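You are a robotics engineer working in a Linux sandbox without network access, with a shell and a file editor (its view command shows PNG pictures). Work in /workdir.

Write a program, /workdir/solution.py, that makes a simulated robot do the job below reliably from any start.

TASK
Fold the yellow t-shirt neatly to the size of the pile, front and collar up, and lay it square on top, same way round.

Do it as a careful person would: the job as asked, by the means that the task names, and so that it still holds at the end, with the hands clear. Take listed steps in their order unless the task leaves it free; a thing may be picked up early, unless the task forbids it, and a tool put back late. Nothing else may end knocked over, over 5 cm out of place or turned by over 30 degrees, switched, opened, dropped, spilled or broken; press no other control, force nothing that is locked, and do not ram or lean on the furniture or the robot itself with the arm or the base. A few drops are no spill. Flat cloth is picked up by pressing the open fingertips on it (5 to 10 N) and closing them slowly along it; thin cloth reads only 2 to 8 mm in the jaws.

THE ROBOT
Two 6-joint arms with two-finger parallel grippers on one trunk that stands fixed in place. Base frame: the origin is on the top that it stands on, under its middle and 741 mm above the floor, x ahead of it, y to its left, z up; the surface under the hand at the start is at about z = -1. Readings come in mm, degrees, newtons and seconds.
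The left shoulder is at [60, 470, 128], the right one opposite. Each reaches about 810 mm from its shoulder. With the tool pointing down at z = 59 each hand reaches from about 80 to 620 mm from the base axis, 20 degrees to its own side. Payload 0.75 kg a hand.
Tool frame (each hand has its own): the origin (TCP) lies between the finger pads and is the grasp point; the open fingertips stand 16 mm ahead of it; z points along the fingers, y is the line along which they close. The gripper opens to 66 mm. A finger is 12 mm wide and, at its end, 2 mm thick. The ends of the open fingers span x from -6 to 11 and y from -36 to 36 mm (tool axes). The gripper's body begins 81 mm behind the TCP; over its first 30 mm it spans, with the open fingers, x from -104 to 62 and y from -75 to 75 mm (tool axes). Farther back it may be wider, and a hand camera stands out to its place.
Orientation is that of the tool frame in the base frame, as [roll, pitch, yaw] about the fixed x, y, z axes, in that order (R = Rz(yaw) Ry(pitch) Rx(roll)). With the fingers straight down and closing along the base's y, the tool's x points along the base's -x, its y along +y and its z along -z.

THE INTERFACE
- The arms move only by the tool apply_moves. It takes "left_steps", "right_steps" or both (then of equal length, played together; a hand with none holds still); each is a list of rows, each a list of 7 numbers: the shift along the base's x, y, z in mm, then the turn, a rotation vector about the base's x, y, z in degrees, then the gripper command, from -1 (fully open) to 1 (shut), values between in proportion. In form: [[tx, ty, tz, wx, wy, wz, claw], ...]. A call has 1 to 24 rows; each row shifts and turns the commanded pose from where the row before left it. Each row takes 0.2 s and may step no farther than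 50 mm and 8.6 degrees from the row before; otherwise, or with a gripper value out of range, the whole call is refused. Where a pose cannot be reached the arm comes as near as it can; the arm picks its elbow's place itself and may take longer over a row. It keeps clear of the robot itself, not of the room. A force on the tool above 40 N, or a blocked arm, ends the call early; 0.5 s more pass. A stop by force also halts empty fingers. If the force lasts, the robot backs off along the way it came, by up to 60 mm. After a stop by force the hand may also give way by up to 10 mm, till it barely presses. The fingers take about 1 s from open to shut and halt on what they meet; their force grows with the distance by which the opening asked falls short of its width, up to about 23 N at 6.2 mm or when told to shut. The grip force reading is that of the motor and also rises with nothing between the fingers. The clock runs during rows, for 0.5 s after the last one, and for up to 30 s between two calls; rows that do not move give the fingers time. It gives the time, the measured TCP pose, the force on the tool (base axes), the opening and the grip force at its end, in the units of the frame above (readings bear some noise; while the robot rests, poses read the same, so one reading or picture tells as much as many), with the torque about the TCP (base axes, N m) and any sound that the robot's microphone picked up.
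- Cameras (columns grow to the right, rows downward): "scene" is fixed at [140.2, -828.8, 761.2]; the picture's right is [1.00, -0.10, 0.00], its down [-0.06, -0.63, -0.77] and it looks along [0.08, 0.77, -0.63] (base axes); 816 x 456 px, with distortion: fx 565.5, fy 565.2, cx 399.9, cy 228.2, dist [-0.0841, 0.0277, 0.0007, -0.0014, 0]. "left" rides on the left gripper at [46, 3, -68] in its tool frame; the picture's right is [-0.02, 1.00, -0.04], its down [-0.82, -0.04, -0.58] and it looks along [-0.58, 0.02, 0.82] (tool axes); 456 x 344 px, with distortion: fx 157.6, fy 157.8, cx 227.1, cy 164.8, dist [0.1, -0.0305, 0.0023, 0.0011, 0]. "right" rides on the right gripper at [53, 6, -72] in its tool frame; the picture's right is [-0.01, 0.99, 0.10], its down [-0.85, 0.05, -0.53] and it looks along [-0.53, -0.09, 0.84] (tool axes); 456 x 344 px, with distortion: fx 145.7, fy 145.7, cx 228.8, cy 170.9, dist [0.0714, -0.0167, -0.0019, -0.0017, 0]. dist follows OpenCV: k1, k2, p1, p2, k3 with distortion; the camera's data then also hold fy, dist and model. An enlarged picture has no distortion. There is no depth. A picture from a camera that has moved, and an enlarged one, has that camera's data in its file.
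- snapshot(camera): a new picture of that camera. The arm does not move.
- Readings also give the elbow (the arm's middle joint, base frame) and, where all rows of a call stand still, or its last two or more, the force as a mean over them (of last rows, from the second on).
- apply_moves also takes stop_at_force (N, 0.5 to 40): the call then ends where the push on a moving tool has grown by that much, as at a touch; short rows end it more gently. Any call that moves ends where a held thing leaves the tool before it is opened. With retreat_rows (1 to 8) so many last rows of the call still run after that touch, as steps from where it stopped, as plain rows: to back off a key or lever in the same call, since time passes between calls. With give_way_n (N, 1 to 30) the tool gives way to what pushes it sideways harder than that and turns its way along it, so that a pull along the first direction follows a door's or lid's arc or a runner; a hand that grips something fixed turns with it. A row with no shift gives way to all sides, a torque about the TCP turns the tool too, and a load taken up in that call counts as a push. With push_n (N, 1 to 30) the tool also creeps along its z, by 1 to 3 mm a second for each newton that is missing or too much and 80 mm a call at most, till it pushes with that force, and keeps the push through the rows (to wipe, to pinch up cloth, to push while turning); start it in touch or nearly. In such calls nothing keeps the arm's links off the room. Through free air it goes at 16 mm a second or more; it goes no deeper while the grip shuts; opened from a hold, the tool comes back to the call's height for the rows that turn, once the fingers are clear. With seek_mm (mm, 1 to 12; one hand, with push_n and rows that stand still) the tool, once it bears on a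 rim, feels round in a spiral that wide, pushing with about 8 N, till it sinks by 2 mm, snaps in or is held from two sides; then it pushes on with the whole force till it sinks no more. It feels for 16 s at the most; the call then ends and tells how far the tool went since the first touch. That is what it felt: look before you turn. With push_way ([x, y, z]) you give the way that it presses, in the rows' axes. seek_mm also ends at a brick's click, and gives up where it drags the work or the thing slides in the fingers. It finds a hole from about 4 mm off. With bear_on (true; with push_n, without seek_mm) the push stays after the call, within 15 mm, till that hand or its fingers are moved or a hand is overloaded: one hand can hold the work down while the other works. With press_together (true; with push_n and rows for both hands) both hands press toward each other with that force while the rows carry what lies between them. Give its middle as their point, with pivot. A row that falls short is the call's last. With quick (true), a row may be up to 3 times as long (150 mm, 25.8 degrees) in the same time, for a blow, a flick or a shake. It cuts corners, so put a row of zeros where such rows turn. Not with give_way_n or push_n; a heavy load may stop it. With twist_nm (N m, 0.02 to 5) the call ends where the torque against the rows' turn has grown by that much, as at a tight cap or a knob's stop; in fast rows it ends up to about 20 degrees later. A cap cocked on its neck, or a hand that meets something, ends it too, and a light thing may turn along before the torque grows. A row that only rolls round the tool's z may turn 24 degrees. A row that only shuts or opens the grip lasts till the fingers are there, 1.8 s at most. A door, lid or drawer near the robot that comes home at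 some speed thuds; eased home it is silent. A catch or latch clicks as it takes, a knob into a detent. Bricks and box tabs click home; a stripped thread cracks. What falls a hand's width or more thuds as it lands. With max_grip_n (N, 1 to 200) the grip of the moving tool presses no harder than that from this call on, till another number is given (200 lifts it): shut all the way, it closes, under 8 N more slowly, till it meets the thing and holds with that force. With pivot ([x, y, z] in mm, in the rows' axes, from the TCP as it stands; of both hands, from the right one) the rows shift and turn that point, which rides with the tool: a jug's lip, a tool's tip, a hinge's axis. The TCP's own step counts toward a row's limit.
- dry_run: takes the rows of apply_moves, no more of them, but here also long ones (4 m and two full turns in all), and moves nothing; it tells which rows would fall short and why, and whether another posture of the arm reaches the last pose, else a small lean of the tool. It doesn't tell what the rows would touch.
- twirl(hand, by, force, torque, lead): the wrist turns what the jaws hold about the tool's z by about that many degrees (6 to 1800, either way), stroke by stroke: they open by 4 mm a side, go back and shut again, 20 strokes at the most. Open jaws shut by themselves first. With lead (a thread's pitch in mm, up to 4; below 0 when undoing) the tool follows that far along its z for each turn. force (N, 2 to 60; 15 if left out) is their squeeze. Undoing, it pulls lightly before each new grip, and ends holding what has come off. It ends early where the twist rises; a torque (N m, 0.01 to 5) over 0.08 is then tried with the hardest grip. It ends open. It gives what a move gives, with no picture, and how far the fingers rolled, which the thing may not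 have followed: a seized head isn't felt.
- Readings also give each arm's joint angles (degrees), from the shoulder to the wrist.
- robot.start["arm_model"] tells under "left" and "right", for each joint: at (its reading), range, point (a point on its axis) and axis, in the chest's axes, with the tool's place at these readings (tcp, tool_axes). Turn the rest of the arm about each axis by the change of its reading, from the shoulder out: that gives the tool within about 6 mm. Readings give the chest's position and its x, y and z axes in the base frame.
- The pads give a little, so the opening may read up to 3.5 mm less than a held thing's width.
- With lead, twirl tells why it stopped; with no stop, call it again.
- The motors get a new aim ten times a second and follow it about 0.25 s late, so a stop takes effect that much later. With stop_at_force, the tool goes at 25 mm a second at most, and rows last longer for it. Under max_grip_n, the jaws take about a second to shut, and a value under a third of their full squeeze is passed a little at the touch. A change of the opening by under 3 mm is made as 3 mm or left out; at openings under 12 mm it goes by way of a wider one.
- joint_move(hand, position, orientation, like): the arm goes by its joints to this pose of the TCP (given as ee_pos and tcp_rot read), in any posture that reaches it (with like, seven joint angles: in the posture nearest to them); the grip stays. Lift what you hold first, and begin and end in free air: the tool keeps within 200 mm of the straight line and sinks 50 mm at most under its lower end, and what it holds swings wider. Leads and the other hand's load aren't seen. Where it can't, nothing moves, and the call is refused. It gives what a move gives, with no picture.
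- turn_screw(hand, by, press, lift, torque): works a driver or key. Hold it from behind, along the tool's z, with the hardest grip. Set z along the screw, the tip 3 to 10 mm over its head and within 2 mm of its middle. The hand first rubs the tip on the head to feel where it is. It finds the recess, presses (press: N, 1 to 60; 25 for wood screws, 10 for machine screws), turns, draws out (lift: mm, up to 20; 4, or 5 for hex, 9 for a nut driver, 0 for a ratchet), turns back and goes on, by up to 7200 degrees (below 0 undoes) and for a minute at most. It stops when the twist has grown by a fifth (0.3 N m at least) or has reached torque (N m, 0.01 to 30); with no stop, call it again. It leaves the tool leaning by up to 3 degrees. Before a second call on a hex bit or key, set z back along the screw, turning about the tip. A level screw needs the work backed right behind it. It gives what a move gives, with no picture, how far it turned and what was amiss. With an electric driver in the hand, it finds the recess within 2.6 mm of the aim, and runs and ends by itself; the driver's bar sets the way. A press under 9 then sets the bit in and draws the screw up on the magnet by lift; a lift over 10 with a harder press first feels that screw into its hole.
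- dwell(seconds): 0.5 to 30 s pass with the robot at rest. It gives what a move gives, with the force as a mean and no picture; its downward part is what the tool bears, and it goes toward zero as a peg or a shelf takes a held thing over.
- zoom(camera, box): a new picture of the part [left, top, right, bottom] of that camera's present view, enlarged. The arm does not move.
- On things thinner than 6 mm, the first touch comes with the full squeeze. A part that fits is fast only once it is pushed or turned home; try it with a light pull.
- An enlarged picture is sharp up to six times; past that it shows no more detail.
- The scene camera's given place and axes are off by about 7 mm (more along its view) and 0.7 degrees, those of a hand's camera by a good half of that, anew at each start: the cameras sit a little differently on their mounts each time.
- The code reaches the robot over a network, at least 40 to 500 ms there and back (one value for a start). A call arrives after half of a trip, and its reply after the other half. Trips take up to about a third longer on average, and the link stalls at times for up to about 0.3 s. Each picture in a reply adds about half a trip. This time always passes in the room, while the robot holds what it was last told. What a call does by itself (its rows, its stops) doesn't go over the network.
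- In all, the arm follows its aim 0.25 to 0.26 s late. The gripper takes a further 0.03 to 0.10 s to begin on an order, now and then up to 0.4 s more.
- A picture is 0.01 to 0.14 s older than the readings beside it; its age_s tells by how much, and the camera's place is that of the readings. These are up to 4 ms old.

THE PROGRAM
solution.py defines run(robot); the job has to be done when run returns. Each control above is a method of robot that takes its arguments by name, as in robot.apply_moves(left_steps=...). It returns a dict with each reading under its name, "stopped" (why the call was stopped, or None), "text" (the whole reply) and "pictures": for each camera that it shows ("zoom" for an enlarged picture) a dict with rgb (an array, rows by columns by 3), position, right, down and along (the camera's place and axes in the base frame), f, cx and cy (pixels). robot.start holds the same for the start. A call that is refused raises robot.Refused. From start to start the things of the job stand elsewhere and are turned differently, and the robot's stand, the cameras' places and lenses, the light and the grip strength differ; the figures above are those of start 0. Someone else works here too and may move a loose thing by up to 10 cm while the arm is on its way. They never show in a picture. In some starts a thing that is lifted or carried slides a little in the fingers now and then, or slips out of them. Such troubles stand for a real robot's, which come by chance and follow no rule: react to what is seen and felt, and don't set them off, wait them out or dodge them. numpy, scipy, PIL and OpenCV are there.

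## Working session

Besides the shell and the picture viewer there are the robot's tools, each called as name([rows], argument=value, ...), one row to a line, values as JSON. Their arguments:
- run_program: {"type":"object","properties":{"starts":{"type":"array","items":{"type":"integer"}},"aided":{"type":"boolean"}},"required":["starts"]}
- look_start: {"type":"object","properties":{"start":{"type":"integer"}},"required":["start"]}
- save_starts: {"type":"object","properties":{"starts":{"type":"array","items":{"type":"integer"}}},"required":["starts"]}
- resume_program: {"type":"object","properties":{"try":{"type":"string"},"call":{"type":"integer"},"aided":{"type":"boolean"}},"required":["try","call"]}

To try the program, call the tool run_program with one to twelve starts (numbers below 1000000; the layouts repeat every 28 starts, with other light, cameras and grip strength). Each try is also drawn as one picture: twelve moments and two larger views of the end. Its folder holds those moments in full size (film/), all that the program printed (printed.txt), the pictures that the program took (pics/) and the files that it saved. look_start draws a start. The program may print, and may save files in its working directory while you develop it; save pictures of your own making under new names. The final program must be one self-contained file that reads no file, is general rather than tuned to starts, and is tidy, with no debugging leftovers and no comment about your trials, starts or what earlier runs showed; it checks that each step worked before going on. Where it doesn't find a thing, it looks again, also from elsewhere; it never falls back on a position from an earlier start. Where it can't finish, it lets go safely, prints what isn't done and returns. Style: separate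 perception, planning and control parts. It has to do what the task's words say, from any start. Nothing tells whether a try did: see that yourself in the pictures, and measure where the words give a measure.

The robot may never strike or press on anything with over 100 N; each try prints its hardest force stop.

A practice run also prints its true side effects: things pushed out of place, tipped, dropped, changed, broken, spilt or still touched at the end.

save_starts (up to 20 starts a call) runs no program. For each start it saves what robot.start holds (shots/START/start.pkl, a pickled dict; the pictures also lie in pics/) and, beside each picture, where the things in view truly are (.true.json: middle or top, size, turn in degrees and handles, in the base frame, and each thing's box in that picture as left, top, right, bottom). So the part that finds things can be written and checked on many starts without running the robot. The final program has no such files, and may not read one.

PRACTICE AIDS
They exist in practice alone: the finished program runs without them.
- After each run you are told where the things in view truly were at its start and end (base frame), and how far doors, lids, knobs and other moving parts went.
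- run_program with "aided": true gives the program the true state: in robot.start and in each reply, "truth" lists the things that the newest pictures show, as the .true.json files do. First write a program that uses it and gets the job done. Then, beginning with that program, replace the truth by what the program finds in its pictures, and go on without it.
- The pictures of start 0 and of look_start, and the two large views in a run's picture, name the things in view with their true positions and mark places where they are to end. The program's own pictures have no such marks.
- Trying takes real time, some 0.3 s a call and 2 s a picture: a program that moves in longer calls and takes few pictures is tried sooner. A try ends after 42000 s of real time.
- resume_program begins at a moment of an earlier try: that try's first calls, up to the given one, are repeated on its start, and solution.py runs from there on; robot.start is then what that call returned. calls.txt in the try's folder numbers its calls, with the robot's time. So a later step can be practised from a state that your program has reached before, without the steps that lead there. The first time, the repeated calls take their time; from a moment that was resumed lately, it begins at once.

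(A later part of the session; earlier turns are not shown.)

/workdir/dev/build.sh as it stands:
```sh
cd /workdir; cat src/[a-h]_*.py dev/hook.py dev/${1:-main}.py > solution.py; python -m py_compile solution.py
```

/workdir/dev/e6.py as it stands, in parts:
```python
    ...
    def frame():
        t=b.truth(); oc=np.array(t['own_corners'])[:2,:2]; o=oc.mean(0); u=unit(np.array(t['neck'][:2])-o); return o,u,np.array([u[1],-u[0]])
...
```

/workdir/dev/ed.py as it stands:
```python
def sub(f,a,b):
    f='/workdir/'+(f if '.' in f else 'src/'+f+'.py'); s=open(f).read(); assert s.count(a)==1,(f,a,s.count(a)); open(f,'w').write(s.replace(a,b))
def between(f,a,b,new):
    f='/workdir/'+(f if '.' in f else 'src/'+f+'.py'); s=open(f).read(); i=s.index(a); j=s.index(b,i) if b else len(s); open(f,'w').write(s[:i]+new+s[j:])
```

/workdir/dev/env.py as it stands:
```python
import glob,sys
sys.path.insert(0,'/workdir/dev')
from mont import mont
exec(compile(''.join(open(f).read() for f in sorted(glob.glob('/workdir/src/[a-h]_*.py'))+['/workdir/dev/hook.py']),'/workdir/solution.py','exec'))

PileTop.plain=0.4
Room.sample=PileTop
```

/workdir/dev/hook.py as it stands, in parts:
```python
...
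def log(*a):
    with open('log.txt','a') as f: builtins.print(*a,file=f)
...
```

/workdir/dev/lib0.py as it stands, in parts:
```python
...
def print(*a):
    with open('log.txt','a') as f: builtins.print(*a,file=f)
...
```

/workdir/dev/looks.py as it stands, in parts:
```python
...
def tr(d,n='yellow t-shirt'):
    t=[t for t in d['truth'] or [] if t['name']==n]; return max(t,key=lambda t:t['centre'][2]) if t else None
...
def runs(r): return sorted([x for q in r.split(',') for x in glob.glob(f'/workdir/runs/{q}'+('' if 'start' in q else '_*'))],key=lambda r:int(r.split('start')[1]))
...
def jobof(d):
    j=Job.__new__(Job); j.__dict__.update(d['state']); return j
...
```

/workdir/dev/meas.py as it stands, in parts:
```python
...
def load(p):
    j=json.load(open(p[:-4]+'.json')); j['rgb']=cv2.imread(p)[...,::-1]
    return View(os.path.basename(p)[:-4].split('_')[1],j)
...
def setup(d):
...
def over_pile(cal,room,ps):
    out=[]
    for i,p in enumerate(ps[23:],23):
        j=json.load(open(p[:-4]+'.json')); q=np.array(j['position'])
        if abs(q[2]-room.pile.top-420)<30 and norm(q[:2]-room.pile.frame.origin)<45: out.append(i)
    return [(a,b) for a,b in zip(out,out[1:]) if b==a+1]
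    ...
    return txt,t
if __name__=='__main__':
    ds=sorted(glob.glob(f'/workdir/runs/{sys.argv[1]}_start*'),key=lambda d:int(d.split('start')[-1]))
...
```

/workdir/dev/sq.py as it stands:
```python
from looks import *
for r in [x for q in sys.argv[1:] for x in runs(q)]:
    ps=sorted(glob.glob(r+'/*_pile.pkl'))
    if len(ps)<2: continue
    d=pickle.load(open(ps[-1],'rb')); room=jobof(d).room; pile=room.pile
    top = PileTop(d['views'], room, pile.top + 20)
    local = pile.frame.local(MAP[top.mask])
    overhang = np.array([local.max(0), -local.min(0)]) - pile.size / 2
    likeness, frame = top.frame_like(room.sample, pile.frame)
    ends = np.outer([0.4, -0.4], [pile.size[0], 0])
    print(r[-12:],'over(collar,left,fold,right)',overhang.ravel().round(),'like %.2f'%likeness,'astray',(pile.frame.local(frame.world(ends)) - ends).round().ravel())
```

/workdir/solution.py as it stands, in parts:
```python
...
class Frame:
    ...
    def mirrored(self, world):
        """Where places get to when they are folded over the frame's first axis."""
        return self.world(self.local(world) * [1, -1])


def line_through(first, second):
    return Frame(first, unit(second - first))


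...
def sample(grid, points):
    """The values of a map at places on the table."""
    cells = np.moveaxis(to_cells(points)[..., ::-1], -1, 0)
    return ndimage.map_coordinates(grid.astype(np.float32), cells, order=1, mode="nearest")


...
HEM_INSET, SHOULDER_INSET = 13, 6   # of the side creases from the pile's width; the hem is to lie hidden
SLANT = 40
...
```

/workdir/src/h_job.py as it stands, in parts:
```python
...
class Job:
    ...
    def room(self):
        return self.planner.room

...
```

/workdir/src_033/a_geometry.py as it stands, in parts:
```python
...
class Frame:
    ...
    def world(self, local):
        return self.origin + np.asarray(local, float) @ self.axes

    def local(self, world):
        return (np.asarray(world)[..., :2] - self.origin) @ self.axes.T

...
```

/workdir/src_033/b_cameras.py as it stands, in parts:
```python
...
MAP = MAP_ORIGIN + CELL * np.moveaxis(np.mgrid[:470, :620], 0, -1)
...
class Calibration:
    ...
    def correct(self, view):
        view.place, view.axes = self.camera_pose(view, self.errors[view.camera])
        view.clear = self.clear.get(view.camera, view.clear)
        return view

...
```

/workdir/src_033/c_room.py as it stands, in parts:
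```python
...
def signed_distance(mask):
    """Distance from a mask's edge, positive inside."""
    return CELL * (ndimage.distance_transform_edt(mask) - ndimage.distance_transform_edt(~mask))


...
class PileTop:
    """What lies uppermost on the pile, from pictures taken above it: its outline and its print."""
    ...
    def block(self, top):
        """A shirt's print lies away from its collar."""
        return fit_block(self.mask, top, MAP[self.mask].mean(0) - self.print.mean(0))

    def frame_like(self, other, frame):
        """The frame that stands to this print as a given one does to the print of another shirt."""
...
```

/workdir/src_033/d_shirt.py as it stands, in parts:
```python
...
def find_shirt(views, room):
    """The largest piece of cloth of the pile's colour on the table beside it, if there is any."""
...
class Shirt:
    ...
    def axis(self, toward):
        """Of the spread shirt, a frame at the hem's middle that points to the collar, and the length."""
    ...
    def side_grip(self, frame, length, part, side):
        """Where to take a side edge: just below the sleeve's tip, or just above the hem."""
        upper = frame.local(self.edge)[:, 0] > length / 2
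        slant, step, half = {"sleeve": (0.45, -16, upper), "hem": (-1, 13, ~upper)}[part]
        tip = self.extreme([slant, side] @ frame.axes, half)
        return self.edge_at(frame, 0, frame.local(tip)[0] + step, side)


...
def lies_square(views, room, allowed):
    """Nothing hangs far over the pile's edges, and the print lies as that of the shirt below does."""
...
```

```bash
cd /workdir/dev; cat > z3.py <<'E'
from looks import *
import re
for r in [x for q in sys.argv[1:] for x in runs(q)]:
    fs=sorted(glob.glob(r+'/*_look.pkl'))
    d=pickle.load(open(fs[0],'rb')); j=jobof(d); s=find_shirt(d['views'],j.room); A,L=s.axis(j.place.along)
    print(r[-12:],'L',round(L),'pile',j.room.pile.size.round())
    for k in range(3):
        d=pickle.load(open(fs[k],'rb')); sh=find_shirt(d['views'],j.room)
        print('  grips',k,[A.local(sh.side_grip(A,L,p,sd)).round().astype(int).tolist() for sd in (1,-1) for p in ('hem','sleeve')],'true',[A.local(np.array(tr(d)['own_corners'][i])).round().astype(int).tolist() for i in (1,2,0,3)])
    for l in open(r+'/log.txt'):
        m=re.search(r'(pinch/press|smooth_off/grip) \d+ (\w) \[([^\]]*)\] err \[([^\]]*)\].* op (\S+)',l)
        if m:
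            p=np.array(m.group(3).split(),float)[:3]+np.array(m.group(4).split(),float)
            print('   ',m.group(1)[:6],m.group(2),A.local(p).round().astype(int),round(p[2]-j.room.table),m.group(5),end='\n' if 'smooth' in l else '')
        if 'DID fold_sides' in l: break
E
python z3.py 037 038 039
```

```text
037_start129 L 441 pile [223. 187.]
  grips 0 [[22, 152], [344, 228], [15, -152], [337, -215]] true [[18, 144], [360, 235], [13, -143], [360, -207]]
  grips 1 [[3, 68], [324, 197], [13, -158], [332, -216]] true [[44, 16], [332, 225], [10, -150], [354, -209]]
  grips 2 [[18, 65], [403, 69], [9, -88], [297, -210]] true [[58, 18], [359, 45], [20, -21], [319, -210]]
    pinch/ r [ 16 144] 9 2.7    smooth r [34 32] 17 15.3
    pinch/ l [326 165] 4 3.6    smooth l [347 -18] 18 16.2
    pinch/ l [  14 -143] 9 2.1    smooth l [ 28 -30] 18 16.0
    pinch/ l [ 297 -205] 5 2.3    smooth l [339  27] 18 16.0
038_start133 L 443 pile [226. 190.]
  grips 0 [[18, 154], [349, 219], [17, -151], [330, -239]] true [[14, 145], [364, 226], [15, -147], [351, -239]]
  grips 1 [[6, 79], [318, 230], [9, -148], [324, -237]] true [[41, 13], [333, 230], [9, -143], [343, -236]]
  grips 2 [[3, 45], [395, 95], [6, -88], [304, -235]] true [[40, 3], [358, 31], [36, -24], [328, -238]]
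    pinch/ r [ 16 144] 13 2.2    smooth r [30 32] 20 16.0
    pinch/ r [320 192] 9 3.4    smooth r [353  10] 16 15.7
    pinch/ l [   4 -140] 14 2.2    smooth l [ 29 -36] 18 16.3
    pinch/ l [ 302 -230] 9 2.7    smooth l [334  49] 20 15.4
039_start139 L 430 pile [224. 188.]
  grips 0 [[17, 160], [321, 241], [15, -159], [323, -231]] true [[12, 152], [348, 235], [1, -147], [346, -223]]
  grips 1 [[7, 64], [291, 235], [8, -155], [305, -231]] true [[45, 0], [315, 233], [-5, -144], [328, -227]]
  grips 2 [[3, 55], [380, 86], [-2, -83], [282, -224]] true [[39, -5], [322, -14], [24, -24], [304, -222]]
    pinch/ r [ 13 155] 9 0.0    pinch/ r [ 13 156] 9 2.4    smooth r [35 21] 18 16.0
    pinch/ l [290 206] 5 2.6    smooth l [325 -33] 18 16.3
    pinch/ l [   5 -147] 8 2.6    smooth l [ 29 -26] 16 15.5
    pinch/ l [ 283 -218] 3 2.7    smooth l [325  42] 14 15.7
```

```bash
cd /workdir/dev; sed -n '/^class PileTop/,$p' ../src/c_room.py; cat > m2.py <<'E'
from meas import *
def one(d):
    cal,room,ps=setup(d); P=room.pile
    prs=over_pile(cal,room,ps)
    last=[cal.correct(load(p)) for p in ps[-2:]]
    prev=[cal.correct(load(p)) for p in (ps[prs[-2][0]],ps[prs[-2][1]])]
    t0=PileTop(prev,room,P.top-6); B=t0.block(P.top); room=replace(room,pile=B,sample=t0)
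    top=PileTop(last,room,P.top+20); l=B.frame.local(MAP[top.mask]); ov=np.r_[l.max(0),-l.min(0)]-np.r_[B.size,B.size]/2
    sc,F=top.frame_like(t0,B.frame)
    ends = np.outer([0.4, -0.4], [B.size[0], 0])
    beyond=top.mask&(signed_distance(t0.mask)<-5)
    v=F.local(MAP[beyond])[:,1]
    return f"{d[-12:]} over {ov.round()} astray {(B.frame.local(F.world(ends))-ends).round().ravel()} out {v.max(initial=0)-B.size[1]/2:.0f} {-v.min(initial=0)-B.size[1]/2:.0f} {lies_square(last,room,22)}"
if __name__=='__main__':
    ds=sorted(x for a in sys.argv[1:] for x in glob.glob(f'/workdir/runs/{a}_start*'))
    with Pool(4) as pool: print('\n'.join(pool.map(one,ds)))
E
python m2.py 027 033
```

```text
class PileTop:
    """What lies uppermost on the pile, from pictures taken above it: its outline and its print."""

    def __init__(self, views, room, height):
        maps = yellow_maps(views, height)
        self.yellow = np.nansum(maps, 0) / np.maximum(np.isfinite(maps).sum(0), 1)
        near = room.before_wall() & (room.pile.gap(MAP) < 130)
        self.plain = plain = np.percentile(self.yellow[near], 95)
        cloth = ndimage.binary_closing(near & (self.yellow > max(0.35 * plain, 0.1)), iterations=3)
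        found = lobes(ndimage.binary_opening(ndimage.binary_fill_holes(cloth), iterations=3))
        if not found:
            raise Setback("the pile was not found")
        self.mask = convex(max(found, key=lambda blob: (room.pile.gap(MAP[blob]) < 0).sum()))
        self.print = MAP[(self.yellow < 0.45 * plain) & (signed_distance(self.mask) > 20)]
        if len(self.print) < 50:
            raise Setback("no print shows on the pile")

    def block(self, top):
        """A shirt's print lies away from its collar."""
        return fit_block(self.mask, top, MAP[self.mask].mean(0) - self.print.mean(0))

    def frame_like(self, other, frame):
        """The frame that stands to this print as a given one does to the print of another shirt."""
        low, high = np.percentile(frame.local(other.print), [1, 99], axis=0)

        def patch(top, frame, rim):
            grid = np.mgrid[low[0] - rim:high[0] + rim + 20:CELL, low[1] - rim:high[1] + rim:CELL]
            return sample(top.yellow, frame.world(np.moveaxis(grid, 0, -1)))

        fits = []
        for angle in range(-24, 25):
            turned = Frame(frame.origin, heading(bearing(frame.along) + angle))
            scores = cv2.matchTemplate(patch(self, turned, 60), patch(other, frame, 0), cv2.TM_CCOEFF_NORMED)
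            _, score, _, cell = cv2.minMaxLoc(scores)
            fits.append((score, Frame(turned.world(CELL * np.array(cell[::-1]) - 60), turned.along)))
        return max(fits, key=lambda fit: fit[0])


027_start100 over [ 3.  5.  3. 10.] astray [  9. -21.   9.  -9.] out 20 -3 True
027_start101 over [-2.  2. 12.  7.] astray [10.  6. 10.  3.] out -9 11 True
027_start102 over [-5. -6. 12.  9.] astray [  1. -19.   1.  -9.] out -78 -7 True
027_start103 over [-5.  4. 12.  6.] astray [-2.  3. -2. -3.] out 7 8 True
027_start104 over [ 5. 10. 12. -1.] astray [ 6. -2.  6. -2.] out 12 -3 True
027_start105 over [-4.  7.  9. 17.] astray [-2. -4. -2. -4.] out 11 13 True
027_start106 over [5. 3. 3. 7.] astray [ 8. -2.  8. -2.] out -93 5 True
027_start107 over [-5. -6. -9. 16.] astray [ 36.  14.  39. -21.] out -20 -6 False
027_start108 over [ 3. -3.  8.  5.] astray [ 6. -7.  6. -1.] out -78 2 True
027_start109 over [-4. -6. 11.  7.] astray [ 4. -9.  4.  0.] out -89 1 True
027_start110 over [ 6.  2. 13. -0.] astray [ 16. -10.  16.  -3.] out -6 -13 True
027_start111 over [-3.  6.  9.  1.] astray [  4. -10.   4.  -7.] out 15 -49 True
033_start128 over [ 5. -5. 13. 11.] astray [  9. -17.   9.  -4.] out -6 -2 True
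033_start129 over [ 9.  2. 15.  3.] astray [ 12. -10.  12.  -7.] out -7 -6 True
033_start130 over [-6.  8. 17. -1.] astray [-4. 15. -4.  9.] out -5 7 True
033_start131 over [ 4. 10. 16. 11.] astray [8. 8. 8. 5.] out 4 17 True
033_start132 over [ 1. -2. 12.  9.] astray [  9. -21.   9.  -5.] out -55 -2 True
033_start133 over [-3.  4. 15. 16.] astray [ 3. 17.  3.  7.] out -12 27 True
033_start134 over [ 0.  4. 14.  9.] astray [  6. -12.   6.  -9.] out -5 -1 True
033_start135 over [-3.  5.  7.  3.] astray [ 6. -2.  6. -2.] out 7 -38 True
033_start136 over [ 2. 17. 12.  8.] astray [ 8. -6.  8. -6.] out 23 2 True
033_start137 over [-7.  6. 10.  6.] astray [-2.  1. -2. -5.] out 8 5 True
033_start138 over [ 2. 12.  6.  6.] astray [10.  7. 10.  1.] out 6 10 True
033_start139 over [ 2.  7.  9. 21.] astray [16.  4. 16.  4.] out 3 25 True
```

```bash
cd /workdir/dev; python - <<'E'
from ed import sub, between
sub('f_plans','HEM_INSET, SHOULDER_INSET = 13, 6 ','HEM_INSET, SHOULDER_INSET = 10, 6 ')
sub('f_plans','SLANT = 40\n',"HEM_SLANT = 40                      # outward, of the crease for a hem's corner, to pull less at the collar\n")
sub('f_plans','''    half = room.pile.size[1] / 2
    crease = line_through(*frame.world([(0, side * (half - HEM_INSET)), (length, side * (half - SHOULDER_INSET + SLANT * (part == "hem")))]))
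''','''    foot, head = room.pile.size[1] / 2 - np.array([HEM_INSET, SHOULDER_INSET - HEM_SLANT * (part == "hem")])
    crease = line_through(*frame.world([(0, side * foot), (length, side * head)]))
''')
sub('f_plans','crease.mirrored(before + grip - now)','crease.mirrored(grip + (before - now) @ frame.along * frame.along)')
sub('f_plans','parcel.size[0] - bite + 4','parcel.size[0] - bite')
sub('d_shirt','abs(size - pile.size - [0, -8]) < 21','abs(size - pile.size + 8) < 21')
sub('d_shirt','''    """Nothing hangs far over the pile's edges, and the print lies as that of the shirt below does."""''','''    """The print lies as that of the shirt below does, and nothing hangs far over the edges or sticks out."""''')
sub('d_shirt','''    return likeness > 0.7 and max(overhang.max(), oversize.max(), astray.max()) < allowed''','''    beyond_pile = frame.local(MAP[top.mask & (signed_distance(room.sample.mask) < -7)])
    sticks_out = (abs(beyond_pile[:, 1]) > pile.size[1] / 2 + 19).any()
    return likeness > 0.7 and not sticks_out and max(overhang.max(), oversize.max(), astray.max()) < allowed''')
E
cat dry.py; cd /workdir; cat src/[a-h]_*.py > solution.py; python -m py_compile solution.py; awk 'length>112' solution.py | wc -l
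```

```text
from seq2 import *
from fake import Fake
Arms.view=lambda s,c:None; Shirt.shift_seen=lambda *a,**k:np.zeros(2); Job.find_pile_again=lambda s:None
R=[os.path.abspath(r) for r in runs(sys.argv[1])][:int(sys.argv[2])]; os.chdir('/tmp')
for r in R:
    for fs in stages(r):
        for f,step in zip(fs,('fold_sides','fold_half','stack')):
          for st in (step,)+(('spread',) if step=='fold_sides' else ('fetch',) if step=='fold_half' else ()):
            d=pickle.load(open(f,'rb')); j=jobof(d); s=find_shirt(d['views'],j.room); j.stackings=0; j.lifts=[]
            F=Fake(0); F.start=F.r=dict(d['reading'],text='',stopped=None); j.arms=Arms(F,j.calibration,j.planner); j.arms.aim=d['aim']
            try: getattr(j,st)(s); o='ok'
            except Setback as e: o=e
            print(r[-7:],st,o,end='; ')
    print()
0
```

```bash
cd /workdir/dev; sed -i "s/j.stackings=0; j.lifts=\[\]/j.stackings=0; j.lifts=[]; j.look=lambda s=s:s/" dry.py; python dry.py 026 3; python m2.py 033 | cut -c1-12,60-; sh build.sh mainr
```

```text
start80 fold_sides ok; start80 spread ok; start80 fold_half ok; start80 fetch ok; start80 stack ok; start80 fold_sides ok; start80 spread ok; start80 fold_half ok; start80 fetch ok; start80 stack ok; 
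start81 fold_sides ok; start81 spread ok; start81 fold_half ok; start81 fetch ok; start81 stack ok; 
start82 fold_sides ok; start82 spread ok; start82 fold_half ok; start82 fetch ok; start82 stack ok; 
033_start128 -4.] out -6 -2 True
033_start129 -7.] out -7 -6 True
033_start130] out -5 7 True
033_start131t 4 17 True
033_start132 -5.] out -55 -2 True
033_start133] out -12 27 False
033_start134 -9.] out -5 -1 True
033_start135] out 7 -38 True
033_start136] out 23 2 False
033_start137] out 8 5 True
033_start138] out 6 10 True
033_start139] out 3 25 False
```

resume_program(try="033_start129", call=117, aided=true)

```text
start 129: the program ran to its end; ended at 321 s after 106 calls; force stops 0; side effects: none; picture: runs/040_start129/film.png
truly, at the start (base frame, mm): yellow t-shirt middle [182.0, 112.0, 24.0], its own corners (two of the hem, then the upper outer ends) [[200.0, 106.0, 0.0], [163.0, 162.0, 0.0], [140.0, 197.0, 4.0], [251.0, 41.0, 0.0]], the middle of its top edge [176.0, 226.0, 0.0], 24% lying open; price sign middle [565.0, -233.0, 50.0], turned -69.0 degrees; picnic flask middle [316.0, -792.0, 85.0], turned -85.0 degrees; paper plates box middle [629.0, -753.0, 159.0], turned -77.0 degrees; folded yellow t-shirt middle [130.0, -203.0, 51.0], turned -66.0 degrees; picnic beaker middle [222.0, -800.0, 40.0], turned -85.0 degrees; folded yellow t-shirt middle [141.0, -201.0, 29.0], turned -65.0 degrees; folded yellow t-shirt middle [134.0, -197.0, 9.0], turned -67.0 degrees
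truly, at the end (base frame, mm): yellow t-shirt middle [115.0, -213.0, 77.0], its own corners (two of the hem, then the upper outer ends) [[162.0, -121.0, 66.0], [188.0, -233.0, 73.0], [182.0, -261.0, 78.0], [164.0, -195.0, 76.0]], the middle of its top edge [215.0, -152.0, 63.0], 29% lying open; folded yellow t-shirt middle [130.0, -203.0, 51.0], turned -66.0 degrees; folded yellow t-shirt middle [141.0, -201.0, 29.0], turned -65.0 degrees; folded yellow t-shirt middle [134.0, -197.0, 9.0], turned -67.0 degrees
True
```

```bash
cd /workdir/dev; python z2.py 040; python sq.py 040; python z3.py 040
```

```text
040_start129 0 [[13, -143, 9], [19, 143, 6], [361, 234, 4], [359, -209, 1]] neck [439.  -3.] top 30.0 [446. 447.]
040_start129 1 [[7, -139, 9], [44, 26, 14], [344, 229, 6], [350, -211, 0]] neck [434.  -1.] top 30.0 [452. 425.]
040_start129 2 [[18, -23, 11], [41, 15, 9], [324, 51, 27], [311, -211, 1]] neck [425.  -0.] top 32.0 [447. 305.]
040_start129 3 [[19, -22, 5], [41, 14, 9], [332, 61, 29], [349, 15, 22]] neck [424.   1.] top 32.0 [445. 195.]
040_start129 4 [[417, -14, 11], [368, 36, 14], [351, 69, 15], [337, 16, 18]] neck [411.   0.] top 39.0 [223. 199.]
040_start129 over(collar,left,fold,right) [ 0. 13. 13. 13.] like 0.98 astray [  3.  11.   5. -10.]
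040_start129 L 441 pile [223. 187.]
  grips 0 [[22, 152], [345, 226], [15, -152], [336, -217]] true [[19, 143], [361, 234], [13, -143], [359, -209]]
  grips 1 [[10, 82], [333, 200], [10, -146], [328, -218]] true [[44, 26], [344, 229], [7, -139], [350, -211]]
  grips 2 [[2, 65], [390, 85], [0, -86], [290, -210]] true [[41, 15], [324, 51], [18, -23], [311, -211]]
    pinch/ r [ 18 142] 9 2.5    smooth r [32 40] 16 16.2
    pinch/ l [335 170] 4 3.4    smooth l [348  12] 18 15.9
    pinch/ l [  10 -141] 8 2.3    smooth l [ 25 -41] 19 16.2
    pinch/ l [ 292 -204] 5 2.2    smooth l [335  20] 17 16.0
```

View /workdir/pics/z2.png

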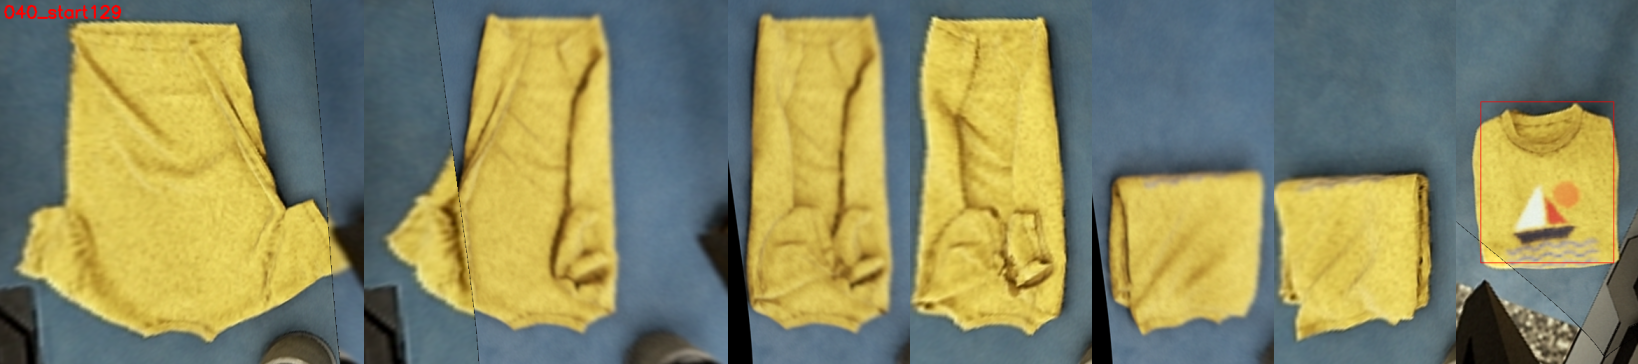

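```bash
cd /workdir/dev; python - <<'E'
from ed import sub
sub('f_plans','HEM_INSET, SHOULDER_INSET = 10, 6 ','HEM_INSET, SHOULDER_INSET = 12, 8 ')
E
cd /workdir; cat src/[a-h]_*.py > solution.py; python -m py_compile solution.py; cp solution.py dev/solution_041.py; cp -r src src_041; grep -c "instrument\|pickle" solution.py
```

```text
0
```

run_program(starts=[140,141,142,143,144,145,146,147,148,149,150,151])

```text
start 140: the program ran to its end; ended at 429 s after 319 calls; force stops 0; side effects: none; picture: runs/041_start140/film.png
truly, at the start (base frame, mm): yellow t-shirt middle [142.0, 112.0, 24.0], its own corners (two of the hem, then the upper outer ends) [[161.0, 114.0, 0.0], [106.0, 152.0, 0.0], [71.0, 175.0, 4.0], [233.0, 74.0, 0.0]], the middle of its top edge [93.0, 217.0, 0.0], 24% lying open; price sign middle [512.0, -276.0, 50.0], turned -145.0 degrees; picnic flask middle [317.0, -833.0, 85.0], turned -84.0 degrees; paper plates box middle [629.0, -790.0, 159.0], turned -76.0 degrees; folded yellow t-shirt middle [99.0, -229.0, 51.0], turned -104.0 degrees; folded yellow t-shirt middle [107.0, -234.0, 30.0], turned -103.0 degrees; folded yellow t-shirt middle [102.0, -226.0, 9.0], turned -105.0 degrees; picnic beaker middle [223.0, -842.0, 40.0], turned -84.0 degrees
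truly, at the end (base frame, mm): yellow t-shirt middle [82.0, -219.0, 77.0], its own corners (two of the hem, then the upper outer ends) [[156.0, -199.0, 74.0], [145.0, -284.0, 75.0], [121.0, -214.0, 92.0], [131.0, -239.0, 92.0]], the middle of its top edge [192.0, -247.0, 63.0], 29% lying open; folded yellow t-shirt middle [99.0, -229.0, 51.0], turned -104.0 degrees; folded yellow t-shirt middle [107.0, -234.0, 30.0], turned -103.0 degrees
The t-shirt is folded and lies on the pile.

start 141: the program ran to its end; ended at 344 s after 243 calls; force stops 0; side effects: none; picture: runs/041_start141/film.png
truly, at the start (base frame, mm): yellow t-shirt middle [246.0, 58.0, 20.0], its own corners (two of the hem, then the upper outer ends) [[258.0, 44.0, -4.0], [254.0, 110.0, -4.0], [250.0, 152.0, 0.0], [272.0, -38.0, -5.0]], the middle of its top edge [297.0, 161.0, -4.0], 24% lying open; folded yellow t-shirt middle [248.0, -296.0, 46.0], turned -100.0 degrees; folded yellow t-shirt middle [257.0, -304.0, 25.0], turned -99.0 degrees; folded yellow t-shirt middle [251.0, -300.0, 4.0], turned -101.0 degrees
truly, at the end (base frame, mm): yellow t-shirt middle [237.0, -293.0, 73.0], its own corners (two of the hem, then the upper outer ends) [[317.0, -227.0, 60.0], [286.0, -340.0, 70.0], [293.0, -264.0, 84.0], [269.0, -332.0, 83.0]], the middle of its top edge [356.0, -315.0, 58.0], 28% lying open; folded yellow t-shirt middle [247.0, -296.0, 46.0], turned -100.0 degrees; folded yellow t-shirt middle [257.0, -304.0, 25.0], turned -99.0 degrees; folded yellow t-shirt middle [251.0, -300.0, 4.0], turned -101.0 degrees; price sign middle [544.0, -377.0, 46.0], turned -97.0 degrees
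The t-shirt is folded and lies on the pile.

start 142: the program ran to its end; ended at 346 s after 263 calls; force stops 0; side effects: none; picture: runs/041_start142/film.png
truly, at the start (base frame, mm): yellow t-shirt middle [176.0, 89.0, 18.0], its own corners (two of the hem, then the upper outer ends) [[194.0, 85.0, -6.0], [154.0, 138.0, -6.0], [129.0, 172.0, -2.0], [249.0, 23.0, -6.0]], the middle of its top edge [164.0, 204.0, -6.0], 24% lying open; price sign middle [435.0, -389.0, 44.0], turned -61.0 degrees; folded yellow t-shirt middle [157.0, -200.0, 45.0], turned -69.0 degrees; folded yellow t-shirt middle [167.0, -202.0, 24.0], turned -68.0 degrees; paper plates box middle [506.0, -855.0, 153.0], turned -85.0 degrees; folded yellow t-shirt middle [160.0, -197.0, 3.0], turned -71.0 degrees; picnic flask middle [191.0, -849.0, 79.0], turned -93.0 degrees
truly, at the end (base frame, mm): yellow t-shirt middle [143.0, -203.0, 72.0], its own corners (two of the hem, then the upper outer ends) [[192.0, -152.0, 68.0], [206.0, -204.0, 79.0], [190.0, -166.0, 82.0], [184.0, -226.0, 70.0]], the middle of its top edge [248.0, -154.0, 57.0], 27% lying open; price sign middle [435.0, -389.0, 44.0], turned -61.0 degrees; folded yellow t-shirt middle [157.0, -200.0, 45.0], turned -69.0 degrees; folded yellow t-shirt middle [167.0, -202.0, 24.0], turned -68.0 degrees
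The t-shirt is folded and lies on the pile.

start 143: the program ran to its end; ended at 2219 s after 1393 calls; force stops 0; side effects: none; picture: runs/041_start143/film.png
truly, at the start (base frame, mm): yellow t-shirt middle [155.0, 106.0, 16.0], its own corners (two of the hem, then the upper outer ends) [[174.0, 102.0, -9.0], [131.0, 154.0, -8.0], [104.0, 186.0, -4.0], [232.0, 44.0, -9.0]], the middle of its top edge [137.0, 220.0, -8.0], 24% lying open; price sign middle [438.0, -257.0, 42.0], turned -131.0 degrees; folded yellow t-shirt middle [192.0, -200.0, 42.0], turned -56.0 degrees; paper plates box middle [583.0, -788.0, 150.0], turned -81.0 degrees; folded yellow t-shirt middle [201.0, -200.0, 21.0], turned -55.0 degrees; folded yellow t-shirt middle [193.0, -199.0, 0.0], turned -58.0 degrees
truly, at the end (base frame, mm): yellow t-shirt middle [187.0, -205.0, 72.0], its own corners (two of the hem, then the upper outer ends) [[219.0, -140.0, 59.0], [244.0, -206.0, 61.0], [246.0, -159.0, 61.0], [162.0, -180.0, 79.0]], the middle of its top edge [289.0, -135.0, 54.0], 28% lying open; folded yellow t-shirt middle [192.0, -200.0, 42.0], turned -57.0 degrees; price sign middle [438.0, -257.0, 42.0], turned -131.0 degrees; folded yellow t-shirt middle [201.0, -200.0, 21.0], turned -55.0 degrees
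The t-shirt is folded and lies on the pile.

start 144: the program ran to its end; ended at 480 s after 353 calls; force stops 0; side effects: none; picture: runs/041_start144/film.png
truly, at the start (base frame, mm): yellow t-shirt middle [239.0, 80.0, 17.0], its own corners (two of the hem, then the upper outer ends) [[253.0, 68.0, -8.0], [241.0, 134.0, -8.0], [234.0, 175.0, -4.0], [275.0, -12.0, -8.0]], the middle of its top edge [279.0, 188.0, -8.0], 24% lying open; folded yellow t-shirt middle [203.0, -224.0, 43.0], turned -76.0 degrees; folded yellow t-shirt middle [213.0, -226.0, 22.0], turned -75.0 degrees; folded yellow t-shirt middle [206.0, -220.0, 1.0], turned -78.0 degrees; price sign middle [497.0, -449.0, 42.0], turned -106.0 degrees
truly, at the end (base frame, mm): yellow t-shirt middle [189.0, -229.0, 72.0], its own corners (two of the hem, then the upper outer ends) [[229.0, -180.0, 62.0], [258.0, -250.0, 59.0], [245.0, -192.0, 65.0], [217.0, -254.0, 75.0]], the middle of its top edge [312.0, -205.0, 55.0], 27% lying open; folded yellow t-shirt middle [203.0, -224.0, 43.0], turned -76.0 degrees; price sign middle [497.0, -449.0, 42.0], turned -106.0 degrees; folded yellow t-shirt middle [213.0, -226.0, 22.0], turned -75.0 degrees; folded yellow t-shirt middle [206.0, -220.0, 1.0], turned -78.0 degrees
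Trying again, since a move ended early: stopped in row 1 (right hand): the held thing left the tool; the commanded pose is now the measured one.
The t-shirt is folded and lies on the pile.

start 145: the program ran to its end; ended at 342 s after 245 calls; force stops 0; side effects: none; picture: runs/041_start145/film.png
truly, at the start (base frame, mm): yellow t-shirt middle [143.0, 124.0, 20.0], its own corners (two of the hem, then the upper outer ends) [[161.0, 119.0, -5.0], [122.0, 173.0, -5.0], [97.0, 207.0, -1.0], [215.0, 56.0, -5.0]], the middle of its top edge [132.0, 238.0, -4.0], 24% lying open; price sign middle [402.0, -281.0, 46.0], turned -89.0 degrees; folded yellow t-shirt middle [158.0, -221.0, 46.0], turned -82.0 degrees; folded yellow t-shirt middle [170.0, -216.0, 25.0], turned -81.0 degrees; paper plates box middle [503.0, -834.0, 154.0], turned -83.0 degrees; folded yellow t-shirt middle [164.0, -212.0, 4.0], turned -84.0 degrees; picnic flask middle [188.0, -839.0, 80.0], turned -91.0 degrees
truly, at the end (base frame, mm): yellow t-shirt middle [140.0, -225.0, 71.0], its own corners (two of the hem, then the upper outer ends) [[234.0, -140.0, 67.0], [211.0, -277.0, 76.0], [178.0, -196.0, 70.0], [179.0, -257.0, 68.0]], the middle of its top edge [249.0, -217.0, 58.0], 27% lying open; price sign middle [402.0, -281.0, 46.0], turned -89.0 degrees; folded yellow t-shirt middle [158.0, -221.0, 46.0], turned -82.0 degrees; folded yellow t-shirt middle [170.0, -216.0, 25.0], turned -81.0 degrees
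The t-shirt is folded and lies on the pile.

start 146: the program ran to its end; ended at 358 s after 257 calls; force stops 0; side effects: none; picture: runs/041_start146/film.png
truly, at the start (base frame, mm): yellow t-shirt middle [73.0, 190.0, 22.0], its own corners (two of the hem, then the upper outer ends) [[92.0, 187.0, -3.0], [45.0, 235.0, -3.0], [15.0, 264.0, 1.0], [155.0, 135.0, -3.0]], the middle of its top edge [44.0, 301.0, -2.0], 24% lying open; price sign middle [486.0, -265.0, 48.0], turned -36.0 degrees; folded yellow t-shirt middle [185.0, -263.0, 48.0], turned -89.0 degrees; folded yellow t-shirt middle [196.0, -268.0, 27.0], turned -88.0 degrees; picnic flask middle [319.0, -789.0, 82.0], turned -83.0 degrees; folded yellow t-shirt middle [189.0, -264.0, 6.0], turned -90.0 degrees; paper plates box middle [631.0, -742.0, 156.0], turned -75.0 degrees; picnic beaker middle [225.0, -800.0, 37.0], turned -83.0 degrees
truly, at the end (base frame, mm): yellow t-shirt middle [170.0, -266.0, 77.0], its own corners (two of the hem, then the upper outer ends) [[220.0, -205.0, 63.0], [227.0, -305.0, 67.0], [233.0, -235.0, 82.0], [221.0, -287.0, 72.0]], the middle of its top edge [287.0, -253.0, 60.0], 27% lying open; folded yellow t-shirt middle [185.0, -263.0, 48.0], turned -89.0 degrees; folded yellow t-shirt middle [196.0, -268.0, 27.0], turned -88.0 degrees; folded yellow t-shirt middle [189.0, -264.0, 6.0], turned -90.0 degrees; price sign middle [486.0, -265.0, 48.0], turned -36.0 degrees
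Trying again, since the fingers did not catch the cloth.
The t-shirt is folded and lies on the pile.

start 147: the program ran to its end; ended at 378 s after 282 calls; force stops 0; side effects: none; picture: runs/041_start147/film.png
truly, at the start (base frame, mm): yellow t-shirt middle [204.0, 181.0, 22.0], its own corners (two of the hem, then the upper outer ends) [[223.0, 180.0, -2.0], [173.0, 225.0, -2.0], [141.0, 252.0, 2.0], [289.0, 131.0, -3.0]], the middle of its top edge [169.0, 290.0, -2.0], 24% lying open; price sign middle [485.0, -336.0, 48.0], turned -102.0 degrees; paper plates box middle [516.0, -834.0, 156.0], turned -88.0 degrees; folded yellow t-shirt middle [121.0, -223.0, 48.0], turned -127.0 degrees; folded yellow t-shirt middle [126.0, -226.0, 27.0], turned -125.0 degrees; folded yellow t-shirt middle [124.0, -219.0, 6.0], turned -128.0 degrees
truly, at the end (base frame, mm): yellow t-shirt middle [112.0, -210.0, 74.0], its own corners (two of the hem, then the upper outer ends) [[186.0, -222.0, 63.0], [152.0, -291.0, 63.0], [145.0, -270.0, 82.0], [123.0, -262.0, 73.0]], the middle of its top edge [213.0, -278.0, 60.0], 29% lying open; price sign middle [485.0, -336.0, 48.0], turned -102.0 degrees; folded yellow t-shirt middle [121.0, -223.0, 48.0], turned -126.0 degrees; folded yellow t-shirt middle [126.0, -226.0, 27.0], turned -125.0 degrees
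The t-shirt is folded and lies on the pile.

start 148: the program ran to its end; ended at 333 s after 243 calls; force stops 0; side effects: none; picture: runs/041_start148/film.png
truly, at the start (base frame, mm): yellow t-shirt middle [247.0, 51.0, 22.0], its own corners (two of the hem, then the upper outer ends) [[266.0, 48.0, -2.0], [220.0, 97.0, -2.0], [191.0, 127.0, 2.0], [327.0, -7.0, -2.0]], the middle of its top edge [222.0, 163.0, -2.0], 24% lying open; folded yellow t-shirt middle [295.0, -275.0, 49.0], turned -65.0 degrees; folded yellow t-shirt middle [305.0, -273.0, 27.0], turned -64.0 degrees; folded yellow t-shirt middle [298.0, -269.0, 7.0], turned -67.0 degrees; price sign middle [581.0, -307.0, 48.0], turned -33.0 degrees
truly, at the end (base frame, mm): yellow t-shirt middle [283.0, -280.0, 77.0], its own corners (two of the hem, then the upper outer ends) [[304.0, -201.0, 77.0], [363.0, -294.0, 67.0], [320.0, -225.0, 80.0], [339.0, -299.0, 86.0]], the middle of its top edge [391.0, -216.0, 61.0], 28% lying open; folded yellow t-shirt middle [294.0, -275.0, 49.0], turned -65.0 degrees; folded yellow t-shirt middle [305.0, -273.0, 27.0], turned -64.0 degrees; folded yellow t-shirt middle [298.0, -269.0, 7.0], turned -67.0 degrees
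The t-shirt is folded and lies on the pile.

start 149: the program ran to its end; ended at 339 s after 243 calls; force stops 0; side effects: none; picture: runs/041_start149/film.png
truly, at the start (base frame, mm): yellow t-shirt middle [215.0, 191.0, 21.0], its own corners (two of the hem, then the upper outer ends) [[233.0, 186.0, -3.0], [195.0, 241.0, -3.0], [171.0, 275.0, 1.0], [286.0, 122.0, -4.0]], the middle of its top edge [206.0, 305.0, -3.0], 24% lying open; price sign middle [468.0, -354.0, 47.0], turned -115.0 degrees; paper plates box middle [550.0, -808.0, 156.0], turned -84.0 degrees; folded yellow t-shirt middle [114.0, -218.0, 48.0], turned -86.0 degrees; folded yellow t-shirt middle [127.0, -213.0, 26.0], turned -85.0 degrees; folded yellow t-shirt middle [121.0, -211.0, 6.0], turned -87.0 degrees
truly, at the end (base frame, mm): yellow t-shirt middle [101.0, -224.0, 77.0], its own corners (two of the hem, then the upper outer ends) [[162.0, -194.0, 64.0], [162.0, -274.0, 72.0], [151.0, -212.0, 79.0], [140.0, -249.0, 82.0]], the middle of its top edge [220.0, -215.0, 60.0], 27% lying open; price sign middle [468.0, -354.0, 47.0], turned -115.0 degrees; folded yellow t-shirt middle [114.0, -218.0, 48.0], turned -86.0 degrees; folded yellow t-shirt middle [127.0, -213.0, 26.0], turned -85.0 degrees
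The t-shirt is folded and lies on the pile.

start 150: the program ran to its end; ended at 892 s after 559 calls; force stops 0; side effects: none; picture: runs/041_start150/film.png
truly, at the start (base frame, mm): yellow t-shirt middle [188.0, 55.0, 23.0], its own corners (two of the hem, then the upper outer ends) [[206.0, 49.0, -1.0], [169.0, 105.0, -1.0], [146.0, 140.0, 3.0], [258.0, -15.0, -2.0]], the middle of its top edge [182.0, 170.0, -1.0], 24% lying open; folded yellow t-shirt middle [149.0, -265.0, 49.0], turned -101.0 degrees; folded yellow t-shirt middle [158.0, -275.0, 28.0], turned -100.0 degrees; folded yellow t-shirt middle [153.0, -267.0, 7.0], turned -103.0 degrees; price sign middle [450.0, -372.0, 49.0], turned -68.0 degrees
truly, at the end (base frame, mm): yellow t-shirt middle [132.0, -265.0, 77.0], its own corners (two of the hem, then the upper outer ends) [[191.0, -238.0, 63.0], [190.0, -308.0, 74.0], [187.0, -233.0, 90.0], [169.0, -263.0, 73.0]], the middle of its top edge [248.0, -283.0, 61.0], 28% lying open; price sign middle [450.0, -372.0, 49.0], turned -68.0 degrees; folded yellow t-shirt middle [148.0, -265.0, 49.0], turned -101.0 degrees; folded yellow t-shirt middle [158.0, -275.0, 28.0], turned -100.0 degrees; folded yellow t-shirt middle [153.0, -267.0, 7.0], turned -103.0 degrees
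Trying again, since a move ended early: stopped in row 1 (left hand): the held thing left the tool; the commanded pose is now the measured one.
The t-shirt is folded and lies on the pile.

start 151: the program ran to its end; ended at 382 s after 243 calls; force stops 0; side effects: none; picture: runs/041_start151/film.png
truly, at the start (base frame, mm): yellow t-shirt middle [227.0, 139.0, 19.0], its own corners (two of the hem, then the upper outer ends) [[242.0, 127.0, -6.0], [228.0, 193.0, -5.0], [218.0, 234.0, -1.0], [267.0, 49.0, -6.0]], the middle of its top edge [263.0, 249.0, -5.0], 24% lying open; price sign middle [456.0, -342.0, 45.0], turned -64.0 degrees; folded yellow t-shirt middle [226.0, -265.0, 45.0], turned -69.0 degrees; folded yellow t-shirt middle [235.0, -267.0, 24.0], turned -67.0 degrees; folded yellow t-shirt middle [228.0, -264.0, 3.0], turned -70.0 degrees; paper plates box middle [492.0, -821.0, 153.0], turned -88.0 degrees
truly, at the end (base frame, mm): yellow t-shirt middle [219.0, -276.0, 72.0], its own corners (two of the hem, then the upper outer ends) [[296.0, -214.0, 70.0], [278.0, -275.0, 74.0], [265.0, -236.0, 74.0], [275.0, -291.0, 82.0]], the middle of its top edge [324.0, -223.0, 57.0], 27% lying open; folded yellow t-shirt middle [226.0, -265.0, 45.0], turned -69.0 degrees; folded yellow t-shirt middle [235.0, -267.0, 24.0], turned -67.0 degrees; price sign middle [456.0, -342.0, 45.0], turned -64.0 degrees; folded yellow t-shirt middle [228.0, -264.0, 3.0], turned -70.0 degrees
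The t-shirt is folded and lies on the pile.
```

save_starts(starts=[140,141,142,143,144,145,146,147,148,149,150,151])

```text
shots/140: start.pkl, pics/000_scene.true.json, pics/000_right.true.json, pics/000_left.true.json
shots/141: start.pkl, pics/000_scene.true.json, pics/000_right.true.json, pics/000_left.true.json
shots/142: start.pkl, pics/000_scene.true.json, pics/000_right.true.json, pics/000_left.true.json
shots/143: start.pkl, pics/000_scene.true.json, pics/000_right.true.json, pics/000_left.true.json
shots/144: start.pkl, pics/000_scene.true.json, pics/000_right.true.json, pics/000_left.true.json
shots/145: start.pkl, pics/000_scene.true.json, pics/000_right.true.json, pics/000_left.true.json
shots/146: start.pkl, pics/000_scene.true.json, pics/000_right.true.json, pics/000_left.true.json
shots/147: start.pkl, pics/000_scene.true.json, pics/000_right.true.json, pics/000_left.true.json
shots/148: start.pkl, pics/000_scene.true.json, pics/000_right.true.json, pics/000_left.true.json
shots/149: start.pkl, pics/000_scene.true.json, pics/000_right.true.json, pics/000_left.true.json
shots/150: start.pkl, pics/000_scene.true.json, pics/000_right.true.json, pics/000_left.true.json
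shots/151: start.pkl, pics/000_scene.true.json, pics/000_right.true.json, pics/000_left.true.json
```

```bash
cd /workdir/dev; python meas.py 041; python m2.py 041
```

```text
start140 pile [224. 187.] moved [0. 1.] -1deg over(collar,left,fold,right) [-5. 12.  7.  8.] size-[ 2. 19.] print angle -1 off [4. 6.] looks 3
start141 pile [221. 186.] moved [1. 1.] -1deg over(collar,left,fold,right) [ 3. 11. -1.  3.] size-[ 2. 14.] print angle -1 off [18. -2.] looks 3
start142 pile [224. 188.] moved [ 0. -0.] 0deg over(collar,left,fold,right) [ 0. 10.  5. -1.] size-[6. 9.] print angle 1 off [10. 10.] looks 3
start143 pile [221. 185.] moved [1. 0.] -0deg over(collar,left,fold,right) [ 7.  1. -2.  5.] size-[5. 6.] print angle 0 off [ 20. -18.] looks 5
start144 pile [226. 189.] moved [ 0. -0.] 0deg over(collar,left,fold,right) [ 6. -0.  6.  4.] size-[12.  4.] print angle -3 off [ 17. -13.] looks 4
start145 pile [223. 187.] moved [0. 1.] -1deg over(collar,left,fold,right) [-10.   2.   4.  15.] size-[-7. 18.] print angle -1 off [ -0. -10.] looks 3
start146 pile [221. 185.] moved [-0. -1.] 1deg over(collar,left,fold,right) [-1.  4.  2.  5.] size-[ 1. 10.] print angle 5 off [10.  3.] looks 4
start147 pile [222. 187.] moved [ 0. -0.] 0deg over(collar,left,fold,right) [-0. 16.  3. -1.] size-[ 3. 14.] print angle 0 off [12.  8.] looks 3
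start148 pile [222. 186.] moved [0. 0.] -0deg over(collar,left,fold,right) [ 5.  4.  5. -1.] size-[10.  3.] print angle 1 off [18. 10.] looks 4
start149 pile [224. 187.] moved [-0.  0.] 0deg over(collar,left,fold,right) [ 0. -4.  7. 12.] size-[8. 8.] print angle -2 off [12. -6.] looks 3
start150 pile [223. 187.] moved [-0.  0.] -0deg over(collar,left,fold,right) [ 1. -0.  4. 10.] size-[ 5. 10.] print angle 0 off [10. -2.] looks 6
start151 pile [222. 185.] moved [ 0. -0.] -0deg over(collar,left,fold,right) [-1. -8.  3. 11.] size-[2. 3.] print angle 2 off [10. -4.] looks 3
041_start140 over [-2. 12.  9.  8.] astray [4. 4. 4. 7.] out 7 14 True
041_start141 over [ 7. 13.  3.  5.] astray [18. -4. 18. -1.] out 15 4 True
041_start142 over [ 3. 10.  8.  0.] astray [10. 12. 10.  9.] out -1 5 True
041_start143 over [11.  3.  2.  7.] astray [ 20. -18.  20. -18.] out 3 -11 True
041_start144 over [ 8. -1.  7.  4.] astray [ 17. -18.  17.  -8.] out -32 -4 True
041_start145 over [-7.  3.  7. 16.] astray [ -0. -12.  -0.  -8.] out 12 6 True
041_start146 over [2. 7. 6. 7.] astray [ 9. 11. 10. -5.] out 3 8 True
041_start147 over [ 3. 17.  6. -0.] astray [12.  8. 12.  8.] out 9 8 True
041_start148 over [8. 6. 8. 1.] astray [18. 14. 18.  8.] out -3 9 True
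041_start149 over [ 3. -3. 10. 14.] astray [ 12. -10.  12.  -3.] out -39 8 True
041_start150 over [ 4.  1.  6. 11.] astray [10. -2. 10. -2.] out -7 9 True
041_start151 over [ 3. -6.  6. 13.] astray [10. -1. 10. -7.] out -93 11 True
```

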